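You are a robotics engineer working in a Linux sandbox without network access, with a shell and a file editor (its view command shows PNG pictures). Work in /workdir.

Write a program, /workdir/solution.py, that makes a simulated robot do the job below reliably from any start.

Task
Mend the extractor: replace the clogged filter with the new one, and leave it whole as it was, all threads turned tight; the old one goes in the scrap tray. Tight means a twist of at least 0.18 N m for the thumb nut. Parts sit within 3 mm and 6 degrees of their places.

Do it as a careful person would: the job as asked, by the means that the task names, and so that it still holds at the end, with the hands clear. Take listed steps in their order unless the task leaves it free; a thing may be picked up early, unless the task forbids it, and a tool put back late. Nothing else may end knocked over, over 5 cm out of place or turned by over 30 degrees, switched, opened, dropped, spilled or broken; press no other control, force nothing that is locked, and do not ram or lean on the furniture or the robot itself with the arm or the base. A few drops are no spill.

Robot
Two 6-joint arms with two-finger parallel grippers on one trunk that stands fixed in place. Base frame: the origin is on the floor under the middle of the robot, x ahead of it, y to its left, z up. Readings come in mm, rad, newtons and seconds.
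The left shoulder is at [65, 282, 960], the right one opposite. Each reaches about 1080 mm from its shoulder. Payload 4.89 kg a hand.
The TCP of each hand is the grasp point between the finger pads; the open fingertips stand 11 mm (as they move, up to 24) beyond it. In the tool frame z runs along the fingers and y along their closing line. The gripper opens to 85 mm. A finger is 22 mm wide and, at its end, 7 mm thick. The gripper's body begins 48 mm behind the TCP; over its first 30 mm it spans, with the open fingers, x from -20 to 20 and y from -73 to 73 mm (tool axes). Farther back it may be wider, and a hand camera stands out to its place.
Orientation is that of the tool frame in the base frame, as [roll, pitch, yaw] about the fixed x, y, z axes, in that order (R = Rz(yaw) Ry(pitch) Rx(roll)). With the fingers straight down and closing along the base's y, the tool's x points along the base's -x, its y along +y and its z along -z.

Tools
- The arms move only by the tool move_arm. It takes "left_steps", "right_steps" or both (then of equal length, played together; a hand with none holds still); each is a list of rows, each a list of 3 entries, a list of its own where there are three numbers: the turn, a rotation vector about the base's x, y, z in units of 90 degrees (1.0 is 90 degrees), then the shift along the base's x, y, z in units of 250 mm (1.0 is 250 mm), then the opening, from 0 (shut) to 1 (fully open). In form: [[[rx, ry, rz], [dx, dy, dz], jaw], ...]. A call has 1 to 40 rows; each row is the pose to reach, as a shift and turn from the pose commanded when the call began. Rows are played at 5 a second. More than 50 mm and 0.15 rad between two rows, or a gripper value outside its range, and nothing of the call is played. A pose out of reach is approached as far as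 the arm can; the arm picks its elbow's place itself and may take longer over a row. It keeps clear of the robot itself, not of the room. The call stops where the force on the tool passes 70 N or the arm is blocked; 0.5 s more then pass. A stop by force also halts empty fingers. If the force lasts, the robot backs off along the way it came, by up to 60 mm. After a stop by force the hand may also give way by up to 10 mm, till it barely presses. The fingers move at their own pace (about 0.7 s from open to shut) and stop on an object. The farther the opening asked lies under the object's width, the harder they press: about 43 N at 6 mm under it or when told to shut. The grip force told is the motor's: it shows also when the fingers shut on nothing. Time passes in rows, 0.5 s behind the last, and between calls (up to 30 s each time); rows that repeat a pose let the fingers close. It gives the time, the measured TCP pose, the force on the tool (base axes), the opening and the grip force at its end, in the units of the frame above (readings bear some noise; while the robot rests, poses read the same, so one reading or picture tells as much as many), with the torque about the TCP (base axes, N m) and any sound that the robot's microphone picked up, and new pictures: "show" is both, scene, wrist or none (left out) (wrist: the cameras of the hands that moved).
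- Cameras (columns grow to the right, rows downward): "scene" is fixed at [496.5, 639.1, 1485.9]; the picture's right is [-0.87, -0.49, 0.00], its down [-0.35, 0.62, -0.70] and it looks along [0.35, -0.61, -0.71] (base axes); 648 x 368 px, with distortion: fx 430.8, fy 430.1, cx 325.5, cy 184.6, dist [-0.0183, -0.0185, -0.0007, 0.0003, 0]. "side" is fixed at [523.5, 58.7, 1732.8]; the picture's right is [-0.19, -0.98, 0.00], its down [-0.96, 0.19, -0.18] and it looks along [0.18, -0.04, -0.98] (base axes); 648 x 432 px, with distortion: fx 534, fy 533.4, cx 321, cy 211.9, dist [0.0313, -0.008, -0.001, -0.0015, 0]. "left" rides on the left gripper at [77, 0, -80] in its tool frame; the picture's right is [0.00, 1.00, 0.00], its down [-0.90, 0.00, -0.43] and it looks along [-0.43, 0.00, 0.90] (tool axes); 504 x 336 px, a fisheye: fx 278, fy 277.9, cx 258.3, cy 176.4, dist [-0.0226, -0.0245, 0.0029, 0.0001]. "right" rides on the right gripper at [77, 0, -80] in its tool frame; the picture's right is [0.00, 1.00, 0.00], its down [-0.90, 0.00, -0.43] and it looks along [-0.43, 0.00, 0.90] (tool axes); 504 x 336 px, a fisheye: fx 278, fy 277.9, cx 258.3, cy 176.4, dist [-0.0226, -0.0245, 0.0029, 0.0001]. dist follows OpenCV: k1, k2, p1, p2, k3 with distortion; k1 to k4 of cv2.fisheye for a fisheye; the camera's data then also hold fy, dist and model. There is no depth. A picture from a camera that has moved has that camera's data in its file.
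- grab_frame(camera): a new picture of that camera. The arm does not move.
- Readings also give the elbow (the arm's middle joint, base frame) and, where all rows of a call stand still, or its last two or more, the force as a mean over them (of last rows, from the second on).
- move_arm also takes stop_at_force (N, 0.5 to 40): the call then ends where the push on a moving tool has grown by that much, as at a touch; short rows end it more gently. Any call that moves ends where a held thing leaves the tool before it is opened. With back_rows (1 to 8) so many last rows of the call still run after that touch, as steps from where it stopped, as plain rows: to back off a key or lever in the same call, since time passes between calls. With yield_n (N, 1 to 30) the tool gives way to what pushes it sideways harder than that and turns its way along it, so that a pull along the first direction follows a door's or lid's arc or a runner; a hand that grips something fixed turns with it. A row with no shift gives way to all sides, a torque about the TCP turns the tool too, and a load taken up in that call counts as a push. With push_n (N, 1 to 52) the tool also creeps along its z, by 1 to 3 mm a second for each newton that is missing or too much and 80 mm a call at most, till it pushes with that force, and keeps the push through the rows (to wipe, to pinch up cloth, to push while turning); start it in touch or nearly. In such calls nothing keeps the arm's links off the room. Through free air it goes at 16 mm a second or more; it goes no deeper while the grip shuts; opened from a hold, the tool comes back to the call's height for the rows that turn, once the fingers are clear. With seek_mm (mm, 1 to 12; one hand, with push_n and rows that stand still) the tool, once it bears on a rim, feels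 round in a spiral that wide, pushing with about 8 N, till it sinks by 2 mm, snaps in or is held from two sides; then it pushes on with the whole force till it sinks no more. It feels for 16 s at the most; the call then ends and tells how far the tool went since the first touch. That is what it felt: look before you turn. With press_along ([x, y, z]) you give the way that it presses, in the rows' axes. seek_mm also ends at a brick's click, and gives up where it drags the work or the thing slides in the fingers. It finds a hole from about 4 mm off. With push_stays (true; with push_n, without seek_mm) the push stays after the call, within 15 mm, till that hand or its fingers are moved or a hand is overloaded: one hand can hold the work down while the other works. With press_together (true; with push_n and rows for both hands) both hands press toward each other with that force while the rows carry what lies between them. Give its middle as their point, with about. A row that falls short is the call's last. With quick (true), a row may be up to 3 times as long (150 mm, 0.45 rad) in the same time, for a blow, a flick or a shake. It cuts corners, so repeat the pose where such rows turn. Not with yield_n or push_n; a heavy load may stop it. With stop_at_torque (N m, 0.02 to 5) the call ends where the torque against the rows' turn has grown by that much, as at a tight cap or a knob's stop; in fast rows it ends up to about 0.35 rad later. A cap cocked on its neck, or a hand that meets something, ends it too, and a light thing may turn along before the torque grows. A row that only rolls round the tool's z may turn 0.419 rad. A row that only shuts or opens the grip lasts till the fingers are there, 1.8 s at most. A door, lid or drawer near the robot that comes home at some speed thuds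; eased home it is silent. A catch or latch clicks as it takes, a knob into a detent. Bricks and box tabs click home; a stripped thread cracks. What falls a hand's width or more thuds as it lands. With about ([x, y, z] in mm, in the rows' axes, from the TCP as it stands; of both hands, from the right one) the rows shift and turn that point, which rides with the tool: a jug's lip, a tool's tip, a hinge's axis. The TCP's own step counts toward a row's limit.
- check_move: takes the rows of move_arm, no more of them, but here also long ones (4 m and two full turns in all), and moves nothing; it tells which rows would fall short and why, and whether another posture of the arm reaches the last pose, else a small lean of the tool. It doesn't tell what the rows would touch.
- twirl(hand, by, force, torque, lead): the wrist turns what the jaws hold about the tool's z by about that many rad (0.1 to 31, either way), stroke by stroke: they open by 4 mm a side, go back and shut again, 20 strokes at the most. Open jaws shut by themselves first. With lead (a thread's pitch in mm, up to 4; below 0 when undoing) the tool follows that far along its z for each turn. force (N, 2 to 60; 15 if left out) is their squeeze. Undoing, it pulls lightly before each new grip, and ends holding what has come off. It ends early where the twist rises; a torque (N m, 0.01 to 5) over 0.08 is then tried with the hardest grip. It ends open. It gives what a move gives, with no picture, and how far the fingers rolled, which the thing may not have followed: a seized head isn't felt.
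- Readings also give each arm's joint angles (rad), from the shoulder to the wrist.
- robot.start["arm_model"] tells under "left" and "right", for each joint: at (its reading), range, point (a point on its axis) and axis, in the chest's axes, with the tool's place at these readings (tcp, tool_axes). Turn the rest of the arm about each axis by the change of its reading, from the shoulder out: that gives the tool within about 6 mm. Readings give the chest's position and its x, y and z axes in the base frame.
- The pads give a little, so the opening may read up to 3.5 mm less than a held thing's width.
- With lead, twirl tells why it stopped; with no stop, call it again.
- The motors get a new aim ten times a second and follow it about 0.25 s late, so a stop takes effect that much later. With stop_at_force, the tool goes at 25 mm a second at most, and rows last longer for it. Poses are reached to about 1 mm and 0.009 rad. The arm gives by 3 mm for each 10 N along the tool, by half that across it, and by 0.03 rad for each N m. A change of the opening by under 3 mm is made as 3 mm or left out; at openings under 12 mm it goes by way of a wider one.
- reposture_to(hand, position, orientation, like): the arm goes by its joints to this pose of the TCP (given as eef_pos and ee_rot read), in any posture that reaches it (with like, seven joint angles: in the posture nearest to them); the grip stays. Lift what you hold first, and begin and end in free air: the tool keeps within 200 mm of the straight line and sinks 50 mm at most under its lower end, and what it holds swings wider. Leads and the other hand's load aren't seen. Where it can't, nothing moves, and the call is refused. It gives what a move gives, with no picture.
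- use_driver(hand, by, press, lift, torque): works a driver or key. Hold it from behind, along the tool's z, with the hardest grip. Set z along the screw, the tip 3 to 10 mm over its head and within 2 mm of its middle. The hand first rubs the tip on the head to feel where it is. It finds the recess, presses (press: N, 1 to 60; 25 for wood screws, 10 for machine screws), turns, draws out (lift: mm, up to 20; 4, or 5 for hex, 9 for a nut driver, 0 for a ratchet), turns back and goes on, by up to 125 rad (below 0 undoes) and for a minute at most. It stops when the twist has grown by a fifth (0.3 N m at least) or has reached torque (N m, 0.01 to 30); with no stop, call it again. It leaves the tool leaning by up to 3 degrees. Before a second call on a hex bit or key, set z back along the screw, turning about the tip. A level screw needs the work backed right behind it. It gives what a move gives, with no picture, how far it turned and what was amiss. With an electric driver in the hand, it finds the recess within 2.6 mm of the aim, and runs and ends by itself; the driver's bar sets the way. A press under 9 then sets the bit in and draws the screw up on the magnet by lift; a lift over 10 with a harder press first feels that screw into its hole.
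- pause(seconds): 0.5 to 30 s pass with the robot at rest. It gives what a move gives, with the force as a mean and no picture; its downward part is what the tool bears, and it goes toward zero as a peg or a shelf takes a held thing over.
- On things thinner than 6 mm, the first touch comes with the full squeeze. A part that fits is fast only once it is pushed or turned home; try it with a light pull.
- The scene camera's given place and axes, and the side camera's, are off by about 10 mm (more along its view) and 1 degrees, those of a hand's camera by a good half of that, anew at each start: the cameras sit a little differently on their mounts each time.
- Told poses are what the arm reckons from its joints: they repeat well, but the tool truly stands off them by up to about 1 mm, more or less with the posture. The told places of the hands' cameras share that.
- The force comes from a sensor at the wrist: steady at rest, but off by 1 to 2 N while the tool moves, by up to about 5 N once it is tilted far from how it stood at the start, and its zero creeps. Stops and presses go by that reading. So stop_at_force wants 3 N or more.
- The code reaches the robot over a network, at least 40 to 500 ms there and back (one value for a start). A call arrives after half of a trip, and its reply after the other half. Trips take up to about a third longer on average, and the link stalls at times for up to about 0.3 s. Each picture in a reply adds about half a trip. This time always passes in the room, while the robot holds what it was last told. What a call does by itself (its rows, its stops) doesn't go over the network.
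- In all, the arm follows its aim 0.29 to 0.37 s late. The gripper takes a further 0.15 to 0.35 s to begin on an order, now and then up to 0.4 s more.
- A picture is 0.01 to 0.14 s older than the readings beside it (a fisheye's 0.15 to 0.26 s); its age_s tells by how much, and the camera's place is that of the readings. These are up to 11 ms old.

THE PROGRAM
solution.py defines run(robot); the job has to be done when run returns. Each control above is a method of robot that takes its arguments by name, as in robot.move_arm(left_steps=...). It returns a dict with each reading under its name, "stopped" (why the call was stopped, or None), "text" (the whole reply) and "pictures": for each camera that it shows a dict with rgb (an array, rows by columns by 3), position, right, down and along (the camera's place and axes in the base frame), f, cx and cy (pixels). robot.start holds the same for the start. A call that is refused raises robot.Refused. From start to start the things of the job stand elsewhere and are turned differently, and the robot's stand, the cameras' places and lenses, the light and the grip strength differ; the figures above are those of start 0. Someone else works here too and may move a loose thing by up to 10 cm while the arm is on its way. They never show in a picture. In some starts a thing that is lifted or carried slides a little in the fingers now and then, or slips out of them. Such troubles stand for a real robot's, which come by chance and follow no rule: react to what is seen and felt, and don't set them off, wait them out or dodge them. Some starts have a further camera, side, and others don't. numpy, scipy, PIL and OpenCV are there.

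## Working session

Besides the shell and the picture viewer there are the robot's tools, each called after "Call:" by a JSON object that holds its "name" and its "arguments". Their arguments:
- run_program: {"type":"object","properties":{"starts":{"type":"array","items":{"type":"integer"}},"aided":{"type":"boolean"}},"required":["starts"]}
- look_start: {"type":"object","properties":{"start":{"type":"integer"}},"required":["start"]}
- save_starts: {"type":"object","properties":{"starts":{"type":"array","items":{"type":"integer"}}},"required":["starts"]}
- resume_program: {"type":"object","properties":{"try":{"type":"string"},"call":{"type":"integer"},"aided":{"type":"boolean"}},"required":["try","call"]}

Start 0 reads:
time_s: 0.0
left_eef_pos: [540.7, 305.0, 1055.5]
left_ee_rot: [3.142, 0.0, 3.142]
left_force: [0.0, 0.0, 0.0]
left_torque: [0.0, 0.0, 0.0]
left_finger_gap: 85.1
left_grip_force: 0.1
left_joint angles: [-0.04, -0.016, 0.0, 1.81, 1.796, 1.571, -0.04]
left_elbow: [53.9, 413.1, 1385.0]
right_eef_pos: [623.2, -249.9, 1114.0]
right_ee_rot: [-3.141, 0.0, 3.141]
right_force: [0.0, 0.0, 0.0]
right_torque: [0.0, 0.0, 0.0]
right_finger_gap: 85.1
right_grip_force: 0.0
right_joint angles: [0.065, 0.192, 0.0, 1.431, 1.625, 1.571, 0.063]
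right_elbow: [141.1, -408.0, 1377.2]
chest position: [0.0, 0.0, 960.1]
chest axes: [[1.0, 0.0, 0.0], [0.0, 1.0, 0.0], [0.0, 0.0, 1.0]]
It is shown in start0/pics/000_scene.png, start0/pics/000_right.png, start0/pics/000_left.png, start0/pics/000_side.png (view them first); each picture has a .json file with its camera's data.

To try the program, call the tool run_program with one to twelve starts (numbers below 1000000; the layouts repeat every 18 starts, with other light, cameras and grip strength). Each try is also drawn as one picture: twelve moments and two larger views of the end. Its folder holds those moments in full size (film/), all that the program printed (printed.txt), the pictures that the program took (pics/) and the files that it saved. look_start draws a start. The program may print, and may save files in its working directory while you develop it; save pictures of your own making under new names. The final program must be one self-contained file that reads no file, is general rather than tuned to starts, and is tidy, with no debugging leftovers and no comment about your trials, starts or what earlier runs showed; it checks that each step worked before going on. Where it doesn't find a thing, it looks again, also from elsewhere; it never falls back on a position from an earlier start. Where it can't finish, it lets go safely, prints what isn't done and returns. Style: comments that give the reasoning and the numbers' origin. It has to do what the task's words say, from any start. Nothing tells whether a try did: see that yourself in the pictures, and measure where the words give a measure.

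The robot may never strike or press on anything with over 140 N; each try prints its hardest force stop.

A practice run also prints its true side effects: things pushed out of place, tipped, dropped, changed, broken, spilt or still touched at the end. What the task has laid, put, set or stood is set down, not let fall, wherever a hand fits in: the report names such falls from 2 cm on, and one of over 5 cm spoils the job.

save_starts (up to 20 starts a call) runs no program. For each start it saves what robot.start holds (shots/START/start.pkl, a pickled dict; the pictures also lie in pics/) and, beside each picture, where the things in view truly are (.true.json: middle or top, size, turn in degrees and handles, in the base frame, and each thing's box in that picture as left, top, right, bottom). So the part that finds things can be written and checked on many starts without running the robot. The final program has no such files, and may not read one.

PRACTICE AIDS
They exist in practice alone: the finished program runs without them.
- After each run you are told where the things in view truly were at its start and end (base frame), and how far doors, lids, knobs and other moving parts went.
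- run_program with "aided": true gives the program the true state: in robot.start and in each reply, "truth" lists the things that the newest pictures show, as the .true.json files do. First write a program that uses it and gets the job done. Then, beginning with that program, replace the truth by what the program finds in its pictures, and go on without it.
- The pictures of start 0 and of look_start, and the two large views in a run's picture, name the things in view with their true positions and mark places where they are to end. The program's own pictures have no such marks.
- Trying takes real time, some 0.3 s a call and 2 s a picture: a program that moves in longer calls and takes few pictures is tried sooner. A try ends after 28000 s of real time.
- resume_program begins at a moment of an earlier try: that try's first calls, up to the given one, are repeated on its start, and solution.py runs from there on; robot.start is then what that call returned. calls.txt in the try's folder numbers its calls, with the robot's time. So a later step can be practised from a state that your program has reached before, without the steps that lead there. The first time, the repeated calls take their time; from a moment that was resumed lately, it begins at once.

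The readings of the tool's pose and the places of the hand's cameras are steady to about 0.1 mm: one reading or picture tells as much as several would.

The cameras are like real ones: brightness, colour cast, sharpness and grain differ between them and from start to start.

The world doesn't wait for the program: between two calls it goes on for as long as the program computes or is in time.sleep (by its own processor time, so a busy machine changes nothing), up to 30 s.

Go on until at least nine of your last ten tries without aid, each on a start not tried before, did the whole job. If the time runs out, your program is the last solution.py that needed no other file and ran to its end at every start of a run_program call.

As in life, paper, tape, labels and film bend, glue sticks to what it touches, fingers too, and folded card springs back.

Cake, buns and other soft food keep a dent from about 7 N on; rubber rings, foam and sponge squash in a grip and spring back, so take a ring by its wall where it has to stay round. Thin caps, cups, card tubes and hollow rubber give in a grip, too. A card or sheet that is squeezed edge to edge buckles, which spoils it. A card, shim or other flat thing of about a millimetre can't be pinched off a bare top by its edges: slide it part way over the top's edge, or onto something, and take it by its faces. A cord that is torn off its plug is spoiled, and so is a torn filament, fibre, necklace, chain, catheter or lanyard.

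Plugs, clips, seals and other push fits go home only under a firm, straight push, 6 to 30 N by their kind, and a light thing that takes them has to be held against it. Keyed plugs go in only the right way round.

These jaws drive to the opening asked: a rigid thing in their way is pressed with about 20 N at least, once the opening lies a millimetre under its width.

```bash
cd /workdir; ls -laR . | head -50; cat start0/pics/*.json; nproc; free -g; python3 -V; pip list 2>/dev/null
```

```text
.:
total 16
drwxr-xr-x  4 agent agent 4096 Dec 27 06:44 .
drwxr-xr-x 22 root  root  4096 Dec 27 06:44 ..
drwxr-xr-x  2 agent agent 4096 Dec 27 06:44 pics
drwxr-xr-x  3 agent agent 4096 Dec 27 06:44 start0

./pics:
total 8
drwxr-xr-x 2 agent agent 4096 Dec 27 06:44 .
drwxr-xr-x 4 agent agent 4096 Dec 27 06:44 ..

./start0:
total 12
drwxr-xr-x 3 agent agent 4096 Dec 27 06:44 .
drwxr-xr-x 4 agent agent 4096 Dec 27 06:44 ..
drwxr-xr-x 2 agent agent 4096 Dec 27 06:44 pics

./start0/pics:
total 1100
drwxr-xr-x 2 agent agent   4096 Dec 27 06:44 .
drwxr-xr-x 3 agent agent   4096 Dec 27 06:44 ..
-rw-r--r-- 1 agent agent    270 Jan  1  1970 000_left.json
-rw-r--r-- 1 agent agent 201137 Jan  1  1970 000_left.png
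-rw-r--r-- 1 agent agent    268 Jan  1  1970 000_right.json
-rw-r--r-- 1 agent agent 201657 Jan  1  1970 000_right.png
-rw-r--r-- 1 agent agent    277 Jan  1  1970 000_scene.json
-rw-r--r-- 1 agent agent 294438 Jan  1  1970 000_scene.png
-rw-r--r-- 1 agent agent    274 Jan  1  1970 000_side.json
-rw-r--r-- 1 agent agent 396570 Jan  1  1970 000_side.png
{"position": [464.0, 305.6, 1135.3], "right": [-0.0003, 1.0, 0.0006], "down": [0.9028, 0.0001, 0.4301], "along": [0.4301, 0.0007, -0.9028], "f": 278.0, "cx": 258.3, "cy": 176.4, "fy": 277.9, "dist": [-0.0226, -0.0245, 0.0029, 0.0001], "model": "fisheye", "age_s": 0.219}{"position": [547.6, -249.9, 1195.1], "right": [-0.0001, 1.0, 0.0], "down": [0.9025, 0.0001, 0.4306], "along": [0.4306, 0.0001, -0.9025], "f": 278.0, "cx": 258.3, "cy": 176.4, "fy": 277.9, "dist": [-0.0226, -0.0245, 0.0029, 0.0001], "model": "fisheye", "age_s": 0.237}{"position": [496.5, 639.1, 1485.9], "right": [-0.8715, -0.4903, 0.0], "down": [-0.3483, 0.6191, -0.7039], "along": [0.3451, -0.6134, -0.7103], "f": 430.8, "cx": 325.5, "cy": 184.6, "fy": 430.1, "dist": [-0.0183, -0.0185, -0.0007, 0.0003, 0], "model": "radial", "age_s": 0.028}{"position": [523.5, 58.7, 1732.8], "right": [-0.1927, -0.9813, 0.0], "down": [-0.9644, 0.1894, -0.1844], "along": [0.1809, -0.0355, -0.9829], "f": 534.0, "cx": 321.0, "cy": 211.9, "fy": 533.4, "dist": [0.0313, -0.008, -0.001, -0.0015, 0], "model": "radial", "age_s": 0.046}2
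               total        used        free      shared  buff/cache   available
Mem:               3           0           3           0           0           3
Swap:              0           0           0
Python 3.13.15
```

View /workdir/start0/pics/000_scene.png

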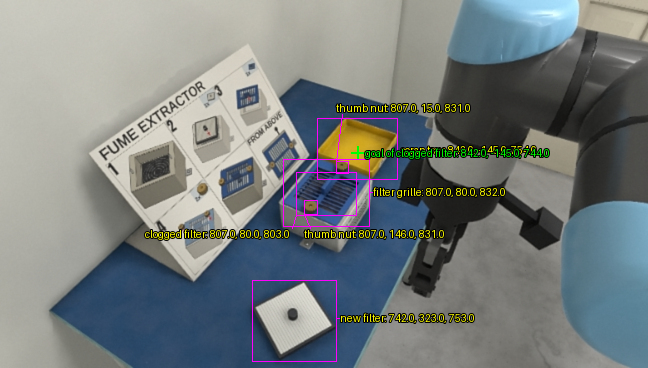

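View /workdir/start0/pics/000_right.png

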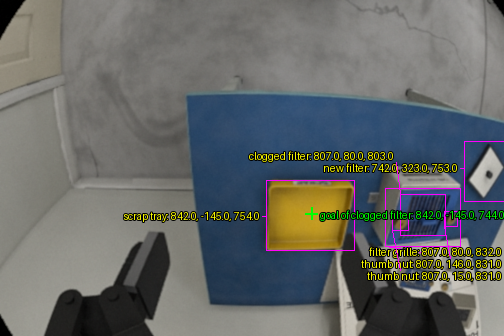

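View /workdir/start0/pics/000_left.png

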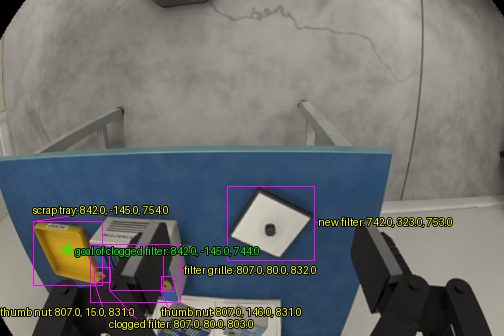

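View /workdir/start0/pics/000_side.png

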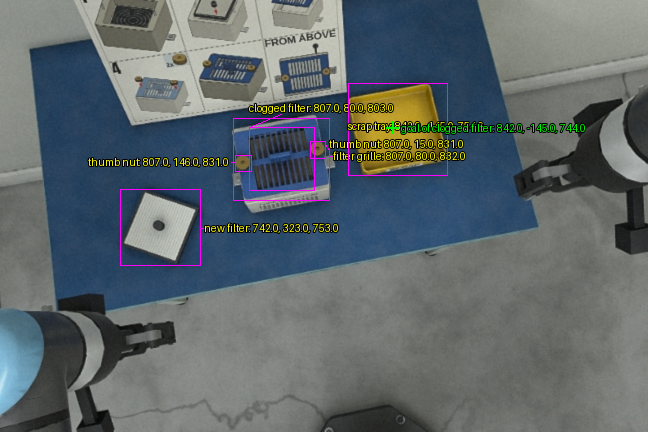

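Call:
{"name": "save_starts", "arguments": {"starts": [0,1,2,3,4,5,6,7,8,9,10,11,12,13,14,15,16,17]}}

```text
shots/0: start.pkl, pics/000_scene.true.json, pics/000_right.true.json, pics/000_left.true.json, pics/000_side.true.json
shots/1: start.pkl, pics/000_scene.true.json, pics/000_right.true.json, pics/000_left.true.json, pics/000_side.true.json
shots/2: start.pkl, pics/000_scene.true.json, pics/000_right.true.json, pics/000_left.true.json, pics/000_side.true.json
shots/3: start.pkl, pics/000_scene.true.json, pics/000_right.true.json, pics/000_left.true.json, pics/000_side.true.json
shots/4: start.pkl, pics/000_scene.true.json, pics/000_right.true.json, pics/000_left.true.json, pics/000_side.true.json
shots/5: start.pkl, pics/000_scene.true.json, pics/000_right.true.json, pics/000_left.true.json, pics/000_side.true.json
shots/6: start.pkl, pics/000_scene.true.json, pics/000_right.true.json, pics/000_left.true.json, pics/000_side.true.json
shots/7: start.pkl, pics/000_scene.true.json, pics/000_right.true.json, pics/000_left.true.json, pics/000_side.true.json
shots/8: start.pkl, pics/000_scene.true.json, pics/000_right.true.json, pics/000_left.true.json, pics/000_side.true.json
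shots/9: start.pkl, pics/000_scene.true.json, pics/000_right.true.json, pics/000_left.true.json, pics/000_side.true.json
shots/10: start.pkl, pics/000_scene.true.json, pics/000_right.true.json, pics/000_left.true.json, pics/000_side.true.json
shots/11: start.pkl, pics/000_scene.true.json, pics/000_right.true.json, pics/000_left.true.json, pics/000_side.true.json
shots/12: start.pkl, pics/000_scene.true.json, pics/000_right.true.json, pics/000_left.true.json, pics/000_side.true.json
shots/13: start.pkl, pics/000_scene.true.json, pics/000_right.true.json, pics/000_left.true.json, pics/000_side.true.json
shots/14: start.pkl, pics/000_scene.true.json, pics/000_right.true.json, pics/000_left.true.json, pics/000_side.true.json
shots/15: start.pkl, pics/000_scene.true.json, pics/000_right.true.json, pics/000_left.true.json, pics/000_side.true.json
shots/16: start.pkl, pics/000_scene.true.json, pics/000_right.true.json, pics/000_left.true.json, pics/000_side.true.json
shots/17: start.pkl, pics/000_scene.true.json, pics/000_right.true.json, pics/000_left.true.json, pics/000_side.true.json
```

```bash
cd /workdir; ls -R shots/0 shots/1; cat shots/0/pics/000_side.true.json; echo; python3 -c "
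import pickle, numpy as np
s=pickle.load(open('shots/0/start.pkl','rb'))
for k,v in s.items():
    if k=='pictures':
        for c,p in v.items(): print(c,{kk:(vv if kk!='rgb' else vv.shape) for kk,vv in p.items()})
    else: print(k,repr(v))
import cv2, scipy; print(cv2.__version__, scipy.__version__, np.__version__)
"
```

```text
shots/0:
pics
start.pkl

shots/0/pics:
000_left.json
000_left.png
000_left.true.json
000_right.json
000_right.png
000_right.true.json
000_scene.json
000_scene.png
000_scene.true.json
000_side.json
000_side.png
000_side.true.json

shots/1:
pics
start.pkl

shots/1/pics:
000_left.json
000_left.png
000_left.true.json
000_right.json
000_right.png
000_right.true.json
000_scene.json
000_scene.png
000_scene.true.json
000_side.json
000_side.png
000_side.true.json
{"time_s": 0.0, "things": [{"name": "new filter", "centre": [742.0, 323.0, 753.0], "size": [110.0, 110.0, 27.0], "yaw": -120.0, "tilt": 0, "foot_top_z": [740.0, 767.0], "box": [120, 189, 200, 265]}, {"name": "filter grille", "centre": [807.0, 80.0, 832.0], "size": [150.0, 124.0, 24.0], "yaw": -90.0, "tilt": 0, "foot_top_z": [820.0, 844.0], "box": [233, 118, 329, 200]}, {"name": "thumb nut", "centre": [807.0, 146.0, 831.0], "size": [26.0, 26.0, 15.0], "yaw": -90.0, "tilt": 0, "foot_top_z": [824.0, 839.0], "box": [235, 155, 251, 171]}, {"name": "thumb nut", "centre": [807.0, 15.0, 831.0], "size": [26.0, 26.0, 15.0], "yaw": -90.0, "tilt": 0, "foot_top_z": [824.0, 839.0], "box": [310, 141, 325, 158]}, {"name": "clogged filter", "centre": [807.0, 80.0, 803.0], "size": [110.0, 110.0, 27.0], "yaw": -90.0, "tilt": 0, "foot_top_z": [790.0, 817.0], "box": [249, 127, 314, 190]}, {"name": "scrap tray", "top": [842.0, -145.0, 744.0], "size": [150.0, 140.0], "yaw": -90.0}, {"name": "scrap tray", "centre":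 [842.0, -145.0, 754.0], "size": [160.0, 150.0, 28.0], "yaw": -90.0, "tilt": 0, "foot_top_z": [740.0, 768.0], "box": [348, 83, 447, 175]}]}
stopped None
text 'time_s: 0.0\nleft_eef_pos: [540.7, 305.0, 1055.5]\nleft_ee_rot: [3.142, 0.0, 3.142]\nleft_force: [0.0, 0.0, 0.0]\nleft_torque: [0.0, 0.0, 0.0]\nleft_finger_gap: 85.1\nleft_grip_force: 0.1\nleft_joint angles: [-0.04, -0.016, 0.0, 1.81, 1.796, 1.571, -0.04]\nleft_elbow: [53.9, 413.1, 1385.0]\nright_eef_pos: [623.2, -249.9, 1114.0]\nright_ee_rot: [-3.141, 0.0, 3.141]\nright_force: [0.0, 0.0, 0.0]\nright_torque: [0.0, 0.0, 0.0]\nright_finger_gap: 85.1\nright_grip_force: 0.0\nright_joint angles: [0.065, 0.192, 0.0, 1.431, 1.625, 1.571, 0.063]\nright_elbow: [141.1, -408.0, 1377.2]\nchest position: [0.0, 0.0, 960.1]\nchest axes: [[1.0, 0.0, 0.0], [0.0, 1.0, 0.0], [0.0, 0.0, 1.0]]'
time_s 0.0
left_eef_pos [540.7, 305.0, 1055.5]
left_ee_rot [3.142, 0.0, 3.142]
left_force [0.0, 0.0, 0.0]
left_torque [0.0, 0.0, 0.0]
left_finger_gap 85.1
left_grip_force 0.1
left_joint angles [-0.04, -0.016, 0.0, 1.81, 1.796, 1.571, -0.04]
left_elbow [53.9, 413.1, 1385.0]
right_eef_pos [623.2, -249.9, 1114.0]
right_ee_rot [-3.141, 0.0, 3.141]
right_force [0.0, 0.0, 0.0]
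right_torque [0.0, 0.0, 0.0]
right_finger_gap 85.1
right_grip_force 0.0
right_joint angles [0.065, 0.192, 0.0, 1.431, 1.625, 1.571, 0.063]
right_elbow [141.1, -408.0, 1377.2]
chest position [0.0, 0.0, 960.1]
chest axes [[1.0, 0.0, 0.0], [0.0, 1.0, 0.0], [0.0, 0.0, 1.0]]
scene {'position': array([ 496.5,  639.1, 1485.9]), 'right': array([-0.8715, -0.4903,  0.    ]), 'down': array([-0.3483,  0.6191, -0.7039]), 'along': array([ 0.3451, -0.6134, -0.7103]), 'f': 430.8, 'cx': 325.5, 'cy': 184.6, 'fy': 430.1, 'dist': array([-0.0183, -0.0185, -0.0007,  0.0003,  0.    ]), 'model': 'radial', 'age_s': 0.028, 'rgb': (368, 648, 3)}
right {'position': array([ 547.6, -249.9, 1195.1]), 'right': array([-1.e-04,  1.e+00,  0.e+00]), 'down': array([9.025e-01, 1.000e-04, 4.306e-01]), 'along': array([ 4.306e-01,  1.000e-04, -9.025e-01]), 'f': 278.0, 'cx': 258.3, 'cy': 176.4, 'fy': 277.9, 'dist': array([-0.0226, -0.0245,  0.0029,  0.0001]), 'model': 'fisheye', 'age_s': 0.237, 'rgb': (336, 504, 3)}
left {'position': array([ 464. ,  305.6, 1135.3]), 'right': array([-3.e-04,  1.e+00,  6.e-04]), 'down': array([9.028e-01, 1.000e-04, 4.301e-01]), 'along': array([ 4.301e-01,  7.000e-04, -9.028e-01]), 'f': 278.0, 'cx': 258.3, 'cy': 176.4, 'fy': 277.9, 'dist': array([-0.0226, -0.0245,  0.0029,  0.0001]), 'model': 'fisheye', 'age_s': 0.219, 'rgb': (336, 504, 3)}
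side {'position': array([ 523.5,   58.7, 1732.8]), 'right': array([-0.1927, -0.9813,  0.    ]), 'down': array([-0.9644,  0.1894, -0.1844]), 'along': array([ 0.1809, -0.0355, -0.9829]), 'f': 534.0, 'cx': 321.0, 'cy': 211.9, 'fy': 533.4, 'dist': array([ 0.0313, -0.008 , -0.001 , -0.0015,  0.    ]), 'model': 'radial', 'age_s': 0.046, 'rgb': (432, 648, 3)}
arm_model {'left': {'at': [-0.03997, -0.01484, 0.0, 1.81043, 1.79542, 1.57097, -0.03962], 'range': [[-2.96706, 2.96706], [-1.65806, 1.95477], [0.0, 0.0], [0.03491, 2.86234], [-1.15192, 4.76475], [-2.96706, 2.96706], [-3.05433, 3.05433]], 'point': [[60.0, 420.0, 0.0], [65.5, 282.1, 0.0], [65.5, 282.1, 0.0], [54.0, 412.8, 425.0], [435.8, 428.0, 337.6], [440.9, 301.1, 337.6], [540.8, 305.1, 237.5]], 'axis': [[0.0, 0.0, -1.0], [-0.0399, 0.9992, 0.0], [0.0, 0.0, 0.0], [-0.0399, 0.9992, 0.0], [0.0399, -0.9992, 0.0], [0.9992, 0.0399, -0.0003], [0.0003, -0.0002, 1.0]], 'slides': [False, False, False, False, False, False, False], 'tcp': [540.7, 305.2, 95.5], 'tool_axes': [[-1.0, -0.0004, 0.0003], [-0.0004, 1.0, 0.0002], [-0.0003, 0.0002, -1.0]]}, 'right': {'at': [0.0637, 0.19268, 0.0, 1.43187, 1.6249, 1.57115, 0.06353], 'range': [[-2.96706, 2.96706], [-1.65806, 1.95477], [0.0, 0.0], [0.03491, 2.86234], [-1.15192, 4.76475], [-2.96706, 2.96706], [-3.05433, 3.05433]], 'point': [[60.0, -420.0, 0.0], [51.2, -282.3, 0.0], [51.2, -282.3, 0.0], [140.8, -407.8, 417.1], [531.4, -382.9, 396.1], [523.3, -256.2, 396.1], [623.1, -249.8, 296.1]], 'axis': [[0.0, 0.0, 1.0], [-0.0637, 0.998, 0.0], [0.0, 0.0, 0.0], [-0.0637, 0.998, 0.0], [0.0637, -0.998, 0.0], [-0.998, -0.0637, -0.0003], [0.0004, -0.0002, -1.0]], 'slides': [False, False, False, False, False, False, False], 'tcp': [623.2, -249.9, 154.1], 'tool_axes': [[-1.0, -0.0002, -0.0004], [-0.0002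, 1.0, -0.0002], [0.0004, -0.0002, -1.0]]}}
4.12.0 1.16.1 2.3.5
```

```bash
cd /workdir; mkdir -p dev; cat > dev/lst.py <<'E'
import pickle, json, glob, numpy as np, cv2,sys
for i in range(18):
    s=pickle.load(open(f'shots/{i}/start.pkl','rb'))
    print('==',i, list(s['pictures']), s['left_eef_pos'], s['right_eef_pos'], s['chest position'], s['left_ee_rot'], np.round(s['pictures']['scene']['position']))
    seen={}
    for f in glob.glob(f'shots/{i}/pics/*.true.json'):
        for t in json.load(open(f))['things']:
            seen[(t['name'],tuple(t.get('centre',t.get('top'))))]=t
    for k,t in sorted(seen.items()):
        if 'top' in t: continue
        print('   ',k,t['size'],t['yaw'],t.get('foot_top_z'))
E
python3 dev/lst.py
```

```text
== 0 ['scene', 'right', 'left', 'side'] [540.7, 305.0, 1055.5] [623.2, -249.9, 1114.0] [0.0, 0.0, 960.1] [3.142, 0.0, 3.142] [ 496.  639. 1486.]
    ('clogged filter', (807.0, 80.0, 803.0)) [110.0, 110.0, 27.0] -90.0 [790.0, 817.0]
    ('filter grille', (807.0, 80.0, 832.0)) [150.0, 124.0, 24.0] -90.0 [820.0, 844.0]
    ('new filter', (742.0, 323.0, 753.0)) [110.0, 110.0, 27.0] -120.0 [740.0, 767.0]
    ('scrap tray', (842.0, -145.0, 754.0)) [160.0, 150.0, 28.0] -90.0 [740.0, 768.0]
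    ('thumb nut', (807.0, 15.0, 831.0)) [26.0, 26.0, 15.0] -90.0 [824.0, 839.0]
    ('thumb nut', (807.0, 146.0, 831.0)) [26.0, 26.0, 15.0] -90.0 [824.0, 839.0]
== 1 ['scene', 'right', 'left', 'side'] [550.6, 297.3, 1065.4] [525.3, -194.7, 1104.8] [0.0, 0.0, 960.0] [-3.142, 0.0, 3.141] [ 533.  640. 1456.]
    ('clogged filter', (807.0, 80.0, 803.0)) [110.0, 110.0, 27.0] -90.0 [790.0, 817.0]
    ('filter grille', (807.0, 80.0, 832.0)) [150.0, 124.0, 24.0] -90.0 [820.0, 844.0]
    ('new filter', (818.0, 280.0, 753.0)) [110.0, 110.0, 27.0] 91.0 [740.0, 767.0]
    ('thumb nut', (807.0, 15.0, 831.0)) [26.0, 26.0, 15.0] -90.0 [824.0, 839.0]
    ('thumb nut', (807.0, 146.0, 831.0)) [26.0, 26.0, 15.0] -90.0 [824.0, 839.0]
== 2 ['scene', 'right', 'left', 'side'] [593.2, 391.9, 1117.6] [534.1, -170.7, 1074.5] [0.2, 0.1, 959.9] [3.141, 0.0, -3.14] [ 472. -421. 1534.]
    ('clogged filter', (857.0, 80.0, 803.0)) [110.0, 110.0, 27.0] -90.0 [790.0, 817.0]
    ('filter grille', (857.0, 80.0, 832.0)) [150.0, 124.0, 24.0] -90.0 [820.0, 844.0]
    ('new filter', (894.0, 344.0, 753.0)) [110.0, 110.0, 27.0] -178.0 [740.0, 767.0]
    ('thumb nut', (857.0, 15.0, 831.0)) [26.0, 26.0, 15.0] -90.0 [824.0, 839.0]
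    ('thumb nut', (857.0, 146.0, 831.0)) [26.0, 26.0, 15.0] -90.0 [824.0, 839.0]
== 3 ['scene', 'right', 'left', 'side'] [508.1, 238.4, 1051.4] [521.5, -203.4, 1032.4] [-0.2, -0.0, 960.0] [3.141, 0.0, -3.14] [ 505. -514. 1480.]
    ('clogged filter', (807.0, 80.0, 803.0)) [110.0, 110.0, 27.0] -90.0 [790.0, 817.0]
    ('filter grille', (807.0, 80.0, 832.0)) [150.0, 124.0, 24.0] -90.0 [820.0, 844.0]
    ('new filter', (864.0, 281.0, 753.0)) [110.0, 110.0, 27.0] -173.0 [740.0, 767.0]
    ('scrap tray', (842.0, -145.0, 754.0)) [160.0, 150.0, 28.0] -90.0 [740.0, 768.0]
    ('thumb nut', (807.0, 15.0, 831.0)) [26.0, 26.0, 15.0] -90.0 [824.0, 839.0]
    ('thumb nut', (807.0, 146.0, 831.0)) [26.0, 26.0, 15.0] -90.0 [824.0, 839.0]
== 4 ['scene', 'right', 'left', 'side'] [517.7, 214.1, 1080.8] [556.6, -206.9, 1063.3] [-0.1, -0.3, 959.9] [3.141, 0.0, 3.141] [ 517.  405. 1591.]
    ('clogged filter', (857.0, -20.0, 803.0)) [110.0, 110.0, 27.0] -90.0 [790.0, 817.0]
    ('filter grille', (857.0, -20.0, 832.0)) [150.0, 124.0, 24.0] -90.0 [820.0, 844.0]
    ('new filter', (785.0, 223.0, 753.0)) [110.0, 110.0, 27.0] 83.0 [740.0, 767.0]
    ('thumb nut', (857.0, -85.0, 831.0)) [26.0, 26.0, 15.0] -90.0 [824.0, 839.0]
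    ('thumb nut', (857.0, 46.0, 831.0)) [26.0, 26.0, 15.0] -90.0 [824.0, 839.0]
== 5 ['scene', 'right', 'left', 'side'] [650.9, 347.6, 1119.6] [591.7, -193.1, 1072.4] [-0.0, -0.1, 960.0] [3.141, 0.0, 3.141] [ 892. -622. 1373.]
    ('clogged filter', (807.0, 30.0, 803.0)) [110.0, 110.0, 27.0] -90.0 [790.0, 817.0]
    ('filter grille', (807.0, 30.0, 832.0)) [150.0, 124.0, 24.0] -90.0 [820.0, 844.0]
    ('new filter', (757.0, 252.0, 753.0)) [110.0, 110.0, 27.0] 165.0 [740.0, 767.0]
    ('scrap tray', (842.0, -195.0, 754.0)) [160.0, 150.0, 28.0] -90.0 [740.0, 768.0]
    ('thumb nut', (807.0, -35.0, 831.0)) [26.0, 26.0, 15.0] -90.0 [824.0, 839.0]
    ('thumb nut', (807.0, 96.0, 831.0)) [26.0, 26.0, 15.0] -90.0 [824.0, 839.0]
== 6 ['scene', 'right', 'left', 'side'] [613.1, 245.3, 1027.5] [685.5, -345.0, 1061.0] [-0.2, -0.0, 960.0] [-3.141, 0.0, -3.142] [ 404. -403. 1630.]
    ('clogged filter', (807.0, 30.0, 803.0)) [110.0, 110.0, 27.0] -90.0 [790.0, 817.0]
    ('filter grille', (807.0, 30.0, 832.0)) [150.0, 124.0, 24.0] -90.0 [820.0, 844.0]
    ('new filter', (738.0, 211.0, 753.0)) [110.0, 110.0, 27.0] -108.0 [740.0, 767.0]
    ('scrap tray', (842.0, -195.0, 754.0)) [160.0, 150.0, 28.0] -90.0 [740.0, 768.0]
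    ('thumb nut', (807.0, -35.0, 831.0)) [26.0, 26.0, 15.0] -90.0 [824.0, 839.0]
    ('thumb nut', (807.0, 96.0, 831.0)) [26.0, 26.0, 15.0] -90.0 [824.0, 839.0]
== 7 ['scene', 'right', 'left', 'side'] [544.4, 262.5, 1025.4] [540.0, -151.0, 1050.1] [0.0, -0.1, 960.0] [3.141, 0.002, -3.14] [ 583. -454. 1506.]
    ('clogged filter', (857.0, 80.0, 803.0)) [110.0, 110.0, 27.0] -90.0 [790.0, 817.0]
    ('filter grille', (857.0, 80.0, 832.0)) [150.0, 124.0, 24.0] -90.0 [820.0, 844.0]
    ('new filter', (800.0, 335.0, 753.0)) [110.0, 110.0, 27.0] 104.0 [740.0, 767.0]
    ('thumb nut', (857.0, 15.0, 831.0)) [26.0, 26.0, 15.0] -90.0 [824.0, 839.0]
    ('thumb nut', (857.0, 146.0, 831.0)) [26.0, 26.0, 15.0] -90.0 [824.0, 839.0]
== 8 ['scene', 'right', 'left', 'side'] [501.5, 322.5, 1032.9] [654.0, -211.4, 1043.5] [-0.1, -0.0, 959.9] [-3.141, 0.002, 3.141] [ 416.  505. 1583.]
    ('clogged filter', (807.0, 130.0, 803.0)) [110.0, 110.0, 27.0] -90.0 [790.0, 817.0]
    ('filter grille', (807.0, 130.0, 832.0)) [150.0, 124.0, 24.0] -90.0 [820.0, 844.0]
    ('new filter', (781.0, 346.0, 753.0)) [110.0, 110.0, 27.0] -22.0 [740.0, 767.0]
    ('scrap tray', (842.0, -95.0, 754.0)) [160.0, 150.0, 28.0] -90.0 [740.0, 768.0]
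    ('thumb nut', (807.0, 65.0, 831.0)) [26.0, 26.0, 15.0] -90.0 [824.0, 839.0]
    ('thumb nut', (807.0, 196.0, 831.0)) [26.0, 26.0, 15.0] -90.0 [824.0, 839.0]
== 9 ['scene', 'right', 'left', 'side'] [562.2, 385.9, 1049.3] [539.8, -150.2, 1032.7] [0.0, 0.1, 960.2] [3.141, 0.0, 3.141] [ 499.  700. 1429.]
    ('clogged filter', (807.0, 130.0, 803.0)) [110.0, 110.0, 27.0] -90.0 [790.0, 817.0]
    ('filter grille', (807.0, 130.0, 832.0)) [150.0, 124.0, 24.0] -90.0 [820.0, 844.0]
    ('new filter', (720.0, 339.0, 753.0)) [110.0, 110.0, 27.0] 82.0 [740.0, 767.0]
    ('scrap tray', (842.0, -95.0, 754.0)) [160.0, 150.0, 28.0] -90.0 [740.0, 768.0]
    ('thumb nut', (807.0, 65.0, 831.0)) [26.0, 26.0, 15.0] -90.0 [824.0, 839.0]
    ('thumb nut', (807.0, 196.0, 831.0)) [26.0, 26.0, 15.0] -90.0 [824.0, 839.0]
== 10 ['scene', 'right', 'left', 'side'] [541.3, 145.8, 1050.5] [617.2, -376.8, 1060.5] [-0.1, -0.0, 960.0] [3.141, 0.0, -3.141] [ 614. -691. 1427.]
    ('clogged filter', (857.0, -70.0, 803.0)) [110.0, 110.0, 27.0] -90.0 [790.0, 817.0]
    ('filter grille', (857.0, -70.0, 832.0)) [150.0, 124.0, 24.0] -90.0 [820.0, 844.0]
    ('new filter', (799.0, 148.0, 753.0)) [110.0, 110.0, 27.0] 129.0 [740.0, 767.0]
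    ('scrap tray', (892.0, -295.0, 754.0)) [160.0, 150.0, 28.0] -90.0 [740.0, 768.0]
    ('thumb nut', (857.0, -135.0, 831.0)) [26.0, 26.0, 15.0] -90.0 [824.0, 839.0]
    ('thumb nut', (857.0, -4.0, 831.0)) [26.0, 26.0, 15.0] -90.0 [824.0, 839.0]
== 11 ['scene', 'right', 'left', 'side'] [566.7, 288.6, 1128.3] [547.7, -118.5, 1125.9] [-0.0, -0.1, 960.0] [-3.142, 0.0, -3.142] [ 632. -552. 1420.]
    ('clogged filter', (857.0, 80.0, 803.0)) [110.0, 110.0, 27.0] -90.0 [790.0, 817.0]
    ('filter grille', (857.0, 80.0, 832.0)) [150.0, 124.0, 24.0] -90.0 [820.0, 844.0]
    ('new filter', (785.0, 269.0, 753.0)) [110.0, 110.0, 27.0] -28.0 [740.0, 767.0]
    ('thumb nut', (857.0, 15.0, 831.0)) [26.0, 26.0, 15.0] -90.0 [824.0, 839.0]
    ('thumb nut', (857.0, 146.0, 831.0)) [26.0, 26.0, 15.0] -90.0 [824.0, 839.0]
== 12 ['scene', 'right', 'left', 'side'] [572.0, 272.1, 1036.5] [512.5, -226.9, 1114.0] [0.1, 0.0, 959.9] [3.142, 0.001, 3.142] [ 605. -645. 1419.]
    ('clogged filter', (857.0, -20.0, 803.0)) [110.0, 110.0, 27.0] -90.0 [790.0, 817.0]
    ('filter grille', (857.0, -20.0, 832.0)) [150.0, 124.0, 24.0] -90.0 [820.0, 844.0]
    ('new filter', (830.0, 177.0, 753.0)) [110.0, 110.0, 27.0] 74.0 [740.0, 767.0]
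    ('thumb nut', (857.0, -85.0, 831.0)) [26.0, 26.0, 15.0] -90.0 [824.0, 839.0]
    ('thumb nut', (857.0, 46.0, 831.0)) [26.0, 26.0, 15.0] -90.0 [824.0, 839.0]
== 13 ['scene', 'right', 'left', 'side'] [626.7, 367.1, 1095.3] [608.8, -242.9, 1103.2] [-0.2, 0.1, 960.0] [-3.141, 0.0, -3.141] [ 582.  730. 1356.]
    ('clogged filter', (857.0, 30.0, 803.0)) [110.0, 110.0, 27.0] -90.0 [790.0, 817.0]
    ('filter grille', (857.0, 30.0, 832.0)) [150.0, 124.0, 24.0] -90.0 [820.0, 844.0]
    ('new filter', (850.0, 242.0, 753.0)) [110.0, 110.0, 27.0] 77.0 [740.0, 767.0]
    ('thumb nut', (857.0, -35.0, 831.0)) [26.0, 26.0, 15.0] -90.0 [824.0, 839.0]
    ('thumb nut', (857.0, 96.0, 831.0)) [26.0, 26.0, 15.0] -90.0 [824.0, 839.0]
== 14 ['scene', 'right', 'left', 'side'] [567.7, 295.2, 1030.6] [545.7, -127.7, 1045.0] [-0.1, -0.1, 959.9] [-3.142, 0.002, 3.141] [ 451.  649. 1398.]
    ('clogged filter', (857.0, 130.0, 803.0)) [110.0, 110.0, 27.0] -90.0 [790.0, 817.0]
    ('filter grille', (857.0, 130.0, 832.0)) [150.0, 124.0, 24.0] -90.0 [820.0, 844.0]
    ('new filter', (751.0, 303.0, 753.0)) [110.0, 110.0, 27.0] 87.0 [740.0, 767.0]
    ('thumb nut', (857.0, 65.0, 831.0)) [26.0, 26.0, 15.0] -90.0 [824.0, 839.0]
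    ('thumb nut', (857.0, 196.0, 831.0)) [26.0, 26.0, 15.0] -90.0 [824.0, 839.0]
== 15 ['scene', 'right', 'left', 'side'] [569.8, 191.7, 1070.6] [672.8, -436.7, 1049.0] [0.0, 0.1, 960.0] [3.141, 0.0, -3.141] [ 566.  409. 1578.]
    ('clogged filter', (807.0, -70.0, 803.0)) [110.0, 110.0, 27.0] -90.0 [790.0, 817.0]
    ('filter grille', (807.0, -70.0, 832.0)) [150.0, 124.0, 24.0] -90.0 [820.0, 844.0]
    ('new filter', (827.0, 151.0, 753.0)) [110.0, 110.0, 27.0] 146.0 [740.0, 767.0]
    ('scrap tray', (842.0, -295.0, 754.0)) [160.0, 150.0, 28.0] -90.0 [740.0, 768.0]
    ('thumb nut', (807.0, -135.0, 831.0)) [26.0, 26.0, 15.0] -90.0 [824.0, 839.0]
    ('thumb nut', (807.0, -4.0, 831.0)) [26.0, 26.0, 15.0] -90.0 [824.0, 839.0]
== 16 ['scene', 'right', 'left', 'side'] [509.7, 233.3, 1122.0] [533.7, -172.9, 1090.9] [-0.2, -0.0, 960.1] [-3.141, -0.002, 3.141] [ 327. -572. 1332.]
    ('clogged filter', (807.0, 30.0, 803.0)) [110.0, 110.0, 27.0] -90.0 [790.0, 817.0]
    ('filter grille', (807.0, 30.0, 832.0)) [150.0, 124.0, 24.0] -90.0 [820.0, 844.0]
    ('new filter', (825.0, 217.0, 753.0)) [110.0, 110.0, 27.0] -139.0 [740.0, 767.0]
    ('thumb nut', (807.0, -35.0, 831.0)) [26.0, 26.0, 15.0] -90.0 [824.0, 839.0]
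    ('thumb nut', (807.0, 96.0, 831.0)) [26.0, 26.0, 15.0] -90.0 [824.0, 839.0]
== 17 ['scene', 'right', 'left', 'side'] [567.0, 235.0, 1069.0] [644.5, -328.6, 1106.5] [0.2, 0.1, 959.9] [-3.14, 0.0, -3.141] [ 663.  429. 1593.]
    ('clogged filter', (807.0, 30.0, 803.0)) [110.0, 110.0, 27.0] -90.0 [790.0, 817.0]
    ('filter grille', (807.0, 30.0, 832.0)) [150.0, 124.0, 24.0] -90.0 [820.0, 844.0]
    ('new filter', (790.0, 203.0, 753.0)) [110.0, 110.0, 27.0] 18.0 [740.0, 767.0]
    ('scrap tray', (842.0, -195.0, 754.0)) [160.0, 150.0, 28.0] -90.0 [740.0, 768.0]
    ('thumb nut', (807.0, -35.0, 831.0)) [26.0, 26.0, 15.0] -90.0 [824.0, 839.0]
    ('thumb nut', (807.0, 96.0, 831.0)) [26.0, 26.0, 15.0] -90.0 [824.0, 839.0]
```

```bash
cd /workdir; cat > dev/mont.py <<'E'
import pickle, numpy as np, cv2
for cam in ['scene','side','left','right']:
  ims=[]
  for i in range(18):
    s=pickle.load(open(f'shots/{i}/start.pkl','rb'))
    if cam in s['pictures']:
        im=s['pictures'][cam]['rgb'][:,:,::-1].copy()
        cv2.putText(im,str(i),(5,25),0,0.9,(0,0,255),2); ims.append(im)
  print(cam,[im.shape for im in ims])
  H=max(i.shape[0] for i in ims); W=max(i.shape[1] for i in ims)
  ims=[cv2.copyMakeBorder(i,0,H-i.shape[0],0,W-i.shape[1],0) for i in ims]
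  while len(ims)%9: ims.append(np.zeros_like(ims[0]))
  for k in range(len(ims)//9):
    cv2.imwrite(f'dev/m_{cam}{k}.png',np.vstack([np.hstack(ims[9*k+3*r:9*k+3*r+3]) for r in range(3)]))
E
python3 dev/mont.py
```

```text
scene [(368, 648, 3), (368, 648, 3), (368, 648, 3), (368, 648, 3), (368, 648, 3), (368, 648, 3), (368, 648, 3), (368, 648, 3), (368, 648, 3), (368, 648, 3), (368, 648, 3), (368, 648, 3), (368, 648, 3), (368, 648, 3), (368, 648, 3), (368, 648, 3), (368, 648, 3), (368, 648, 3)]
side [(432, 648, 3), (432, 648, 3), (432, 648, 3), (432, 648, 3), (432, 648, 3), (432, 648, 3), (432, 648, 3), (432, 648, 3), (432, 648, 3), (432, 648, 3), (432, 648, 3), (432, 648, 3), (432, 648, 3), (432, 648, 3), (432, 648, 3), (432, 648, 3), (432, 648, 3), (432, 648, 3)]
left [(336, 504, 3), (336, 504, 3), (336, 504, 3), (336, 504, 3), (336, 504, 3), (336, 504, 3), (336, 504, 3), (336, 504, 3), (336, 504, 3), (336, 504, 3), (336, 504, 3), (336, 504, 3), (336, 504, 3), (336, 504, 3), (336, 504, 3), (336, 504, 3), (336, 504, 3), (336, 504, 3)]
right [(336, 504, 3), (336, 504, 3), (336, 504, 3), (336, 504, 3), (336, 504, 3), (336, 504, 3), (336, 504, 3), (336, 504, 3), (336, 504, 3), (336, 504, 3), (336, 504, 3), (336, 504, 3), (336, 504, 3), (336, 504, 3), (336, 504, 3), (336, 504, 3), (336, 504, 3), (336, 504, 3)]
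```

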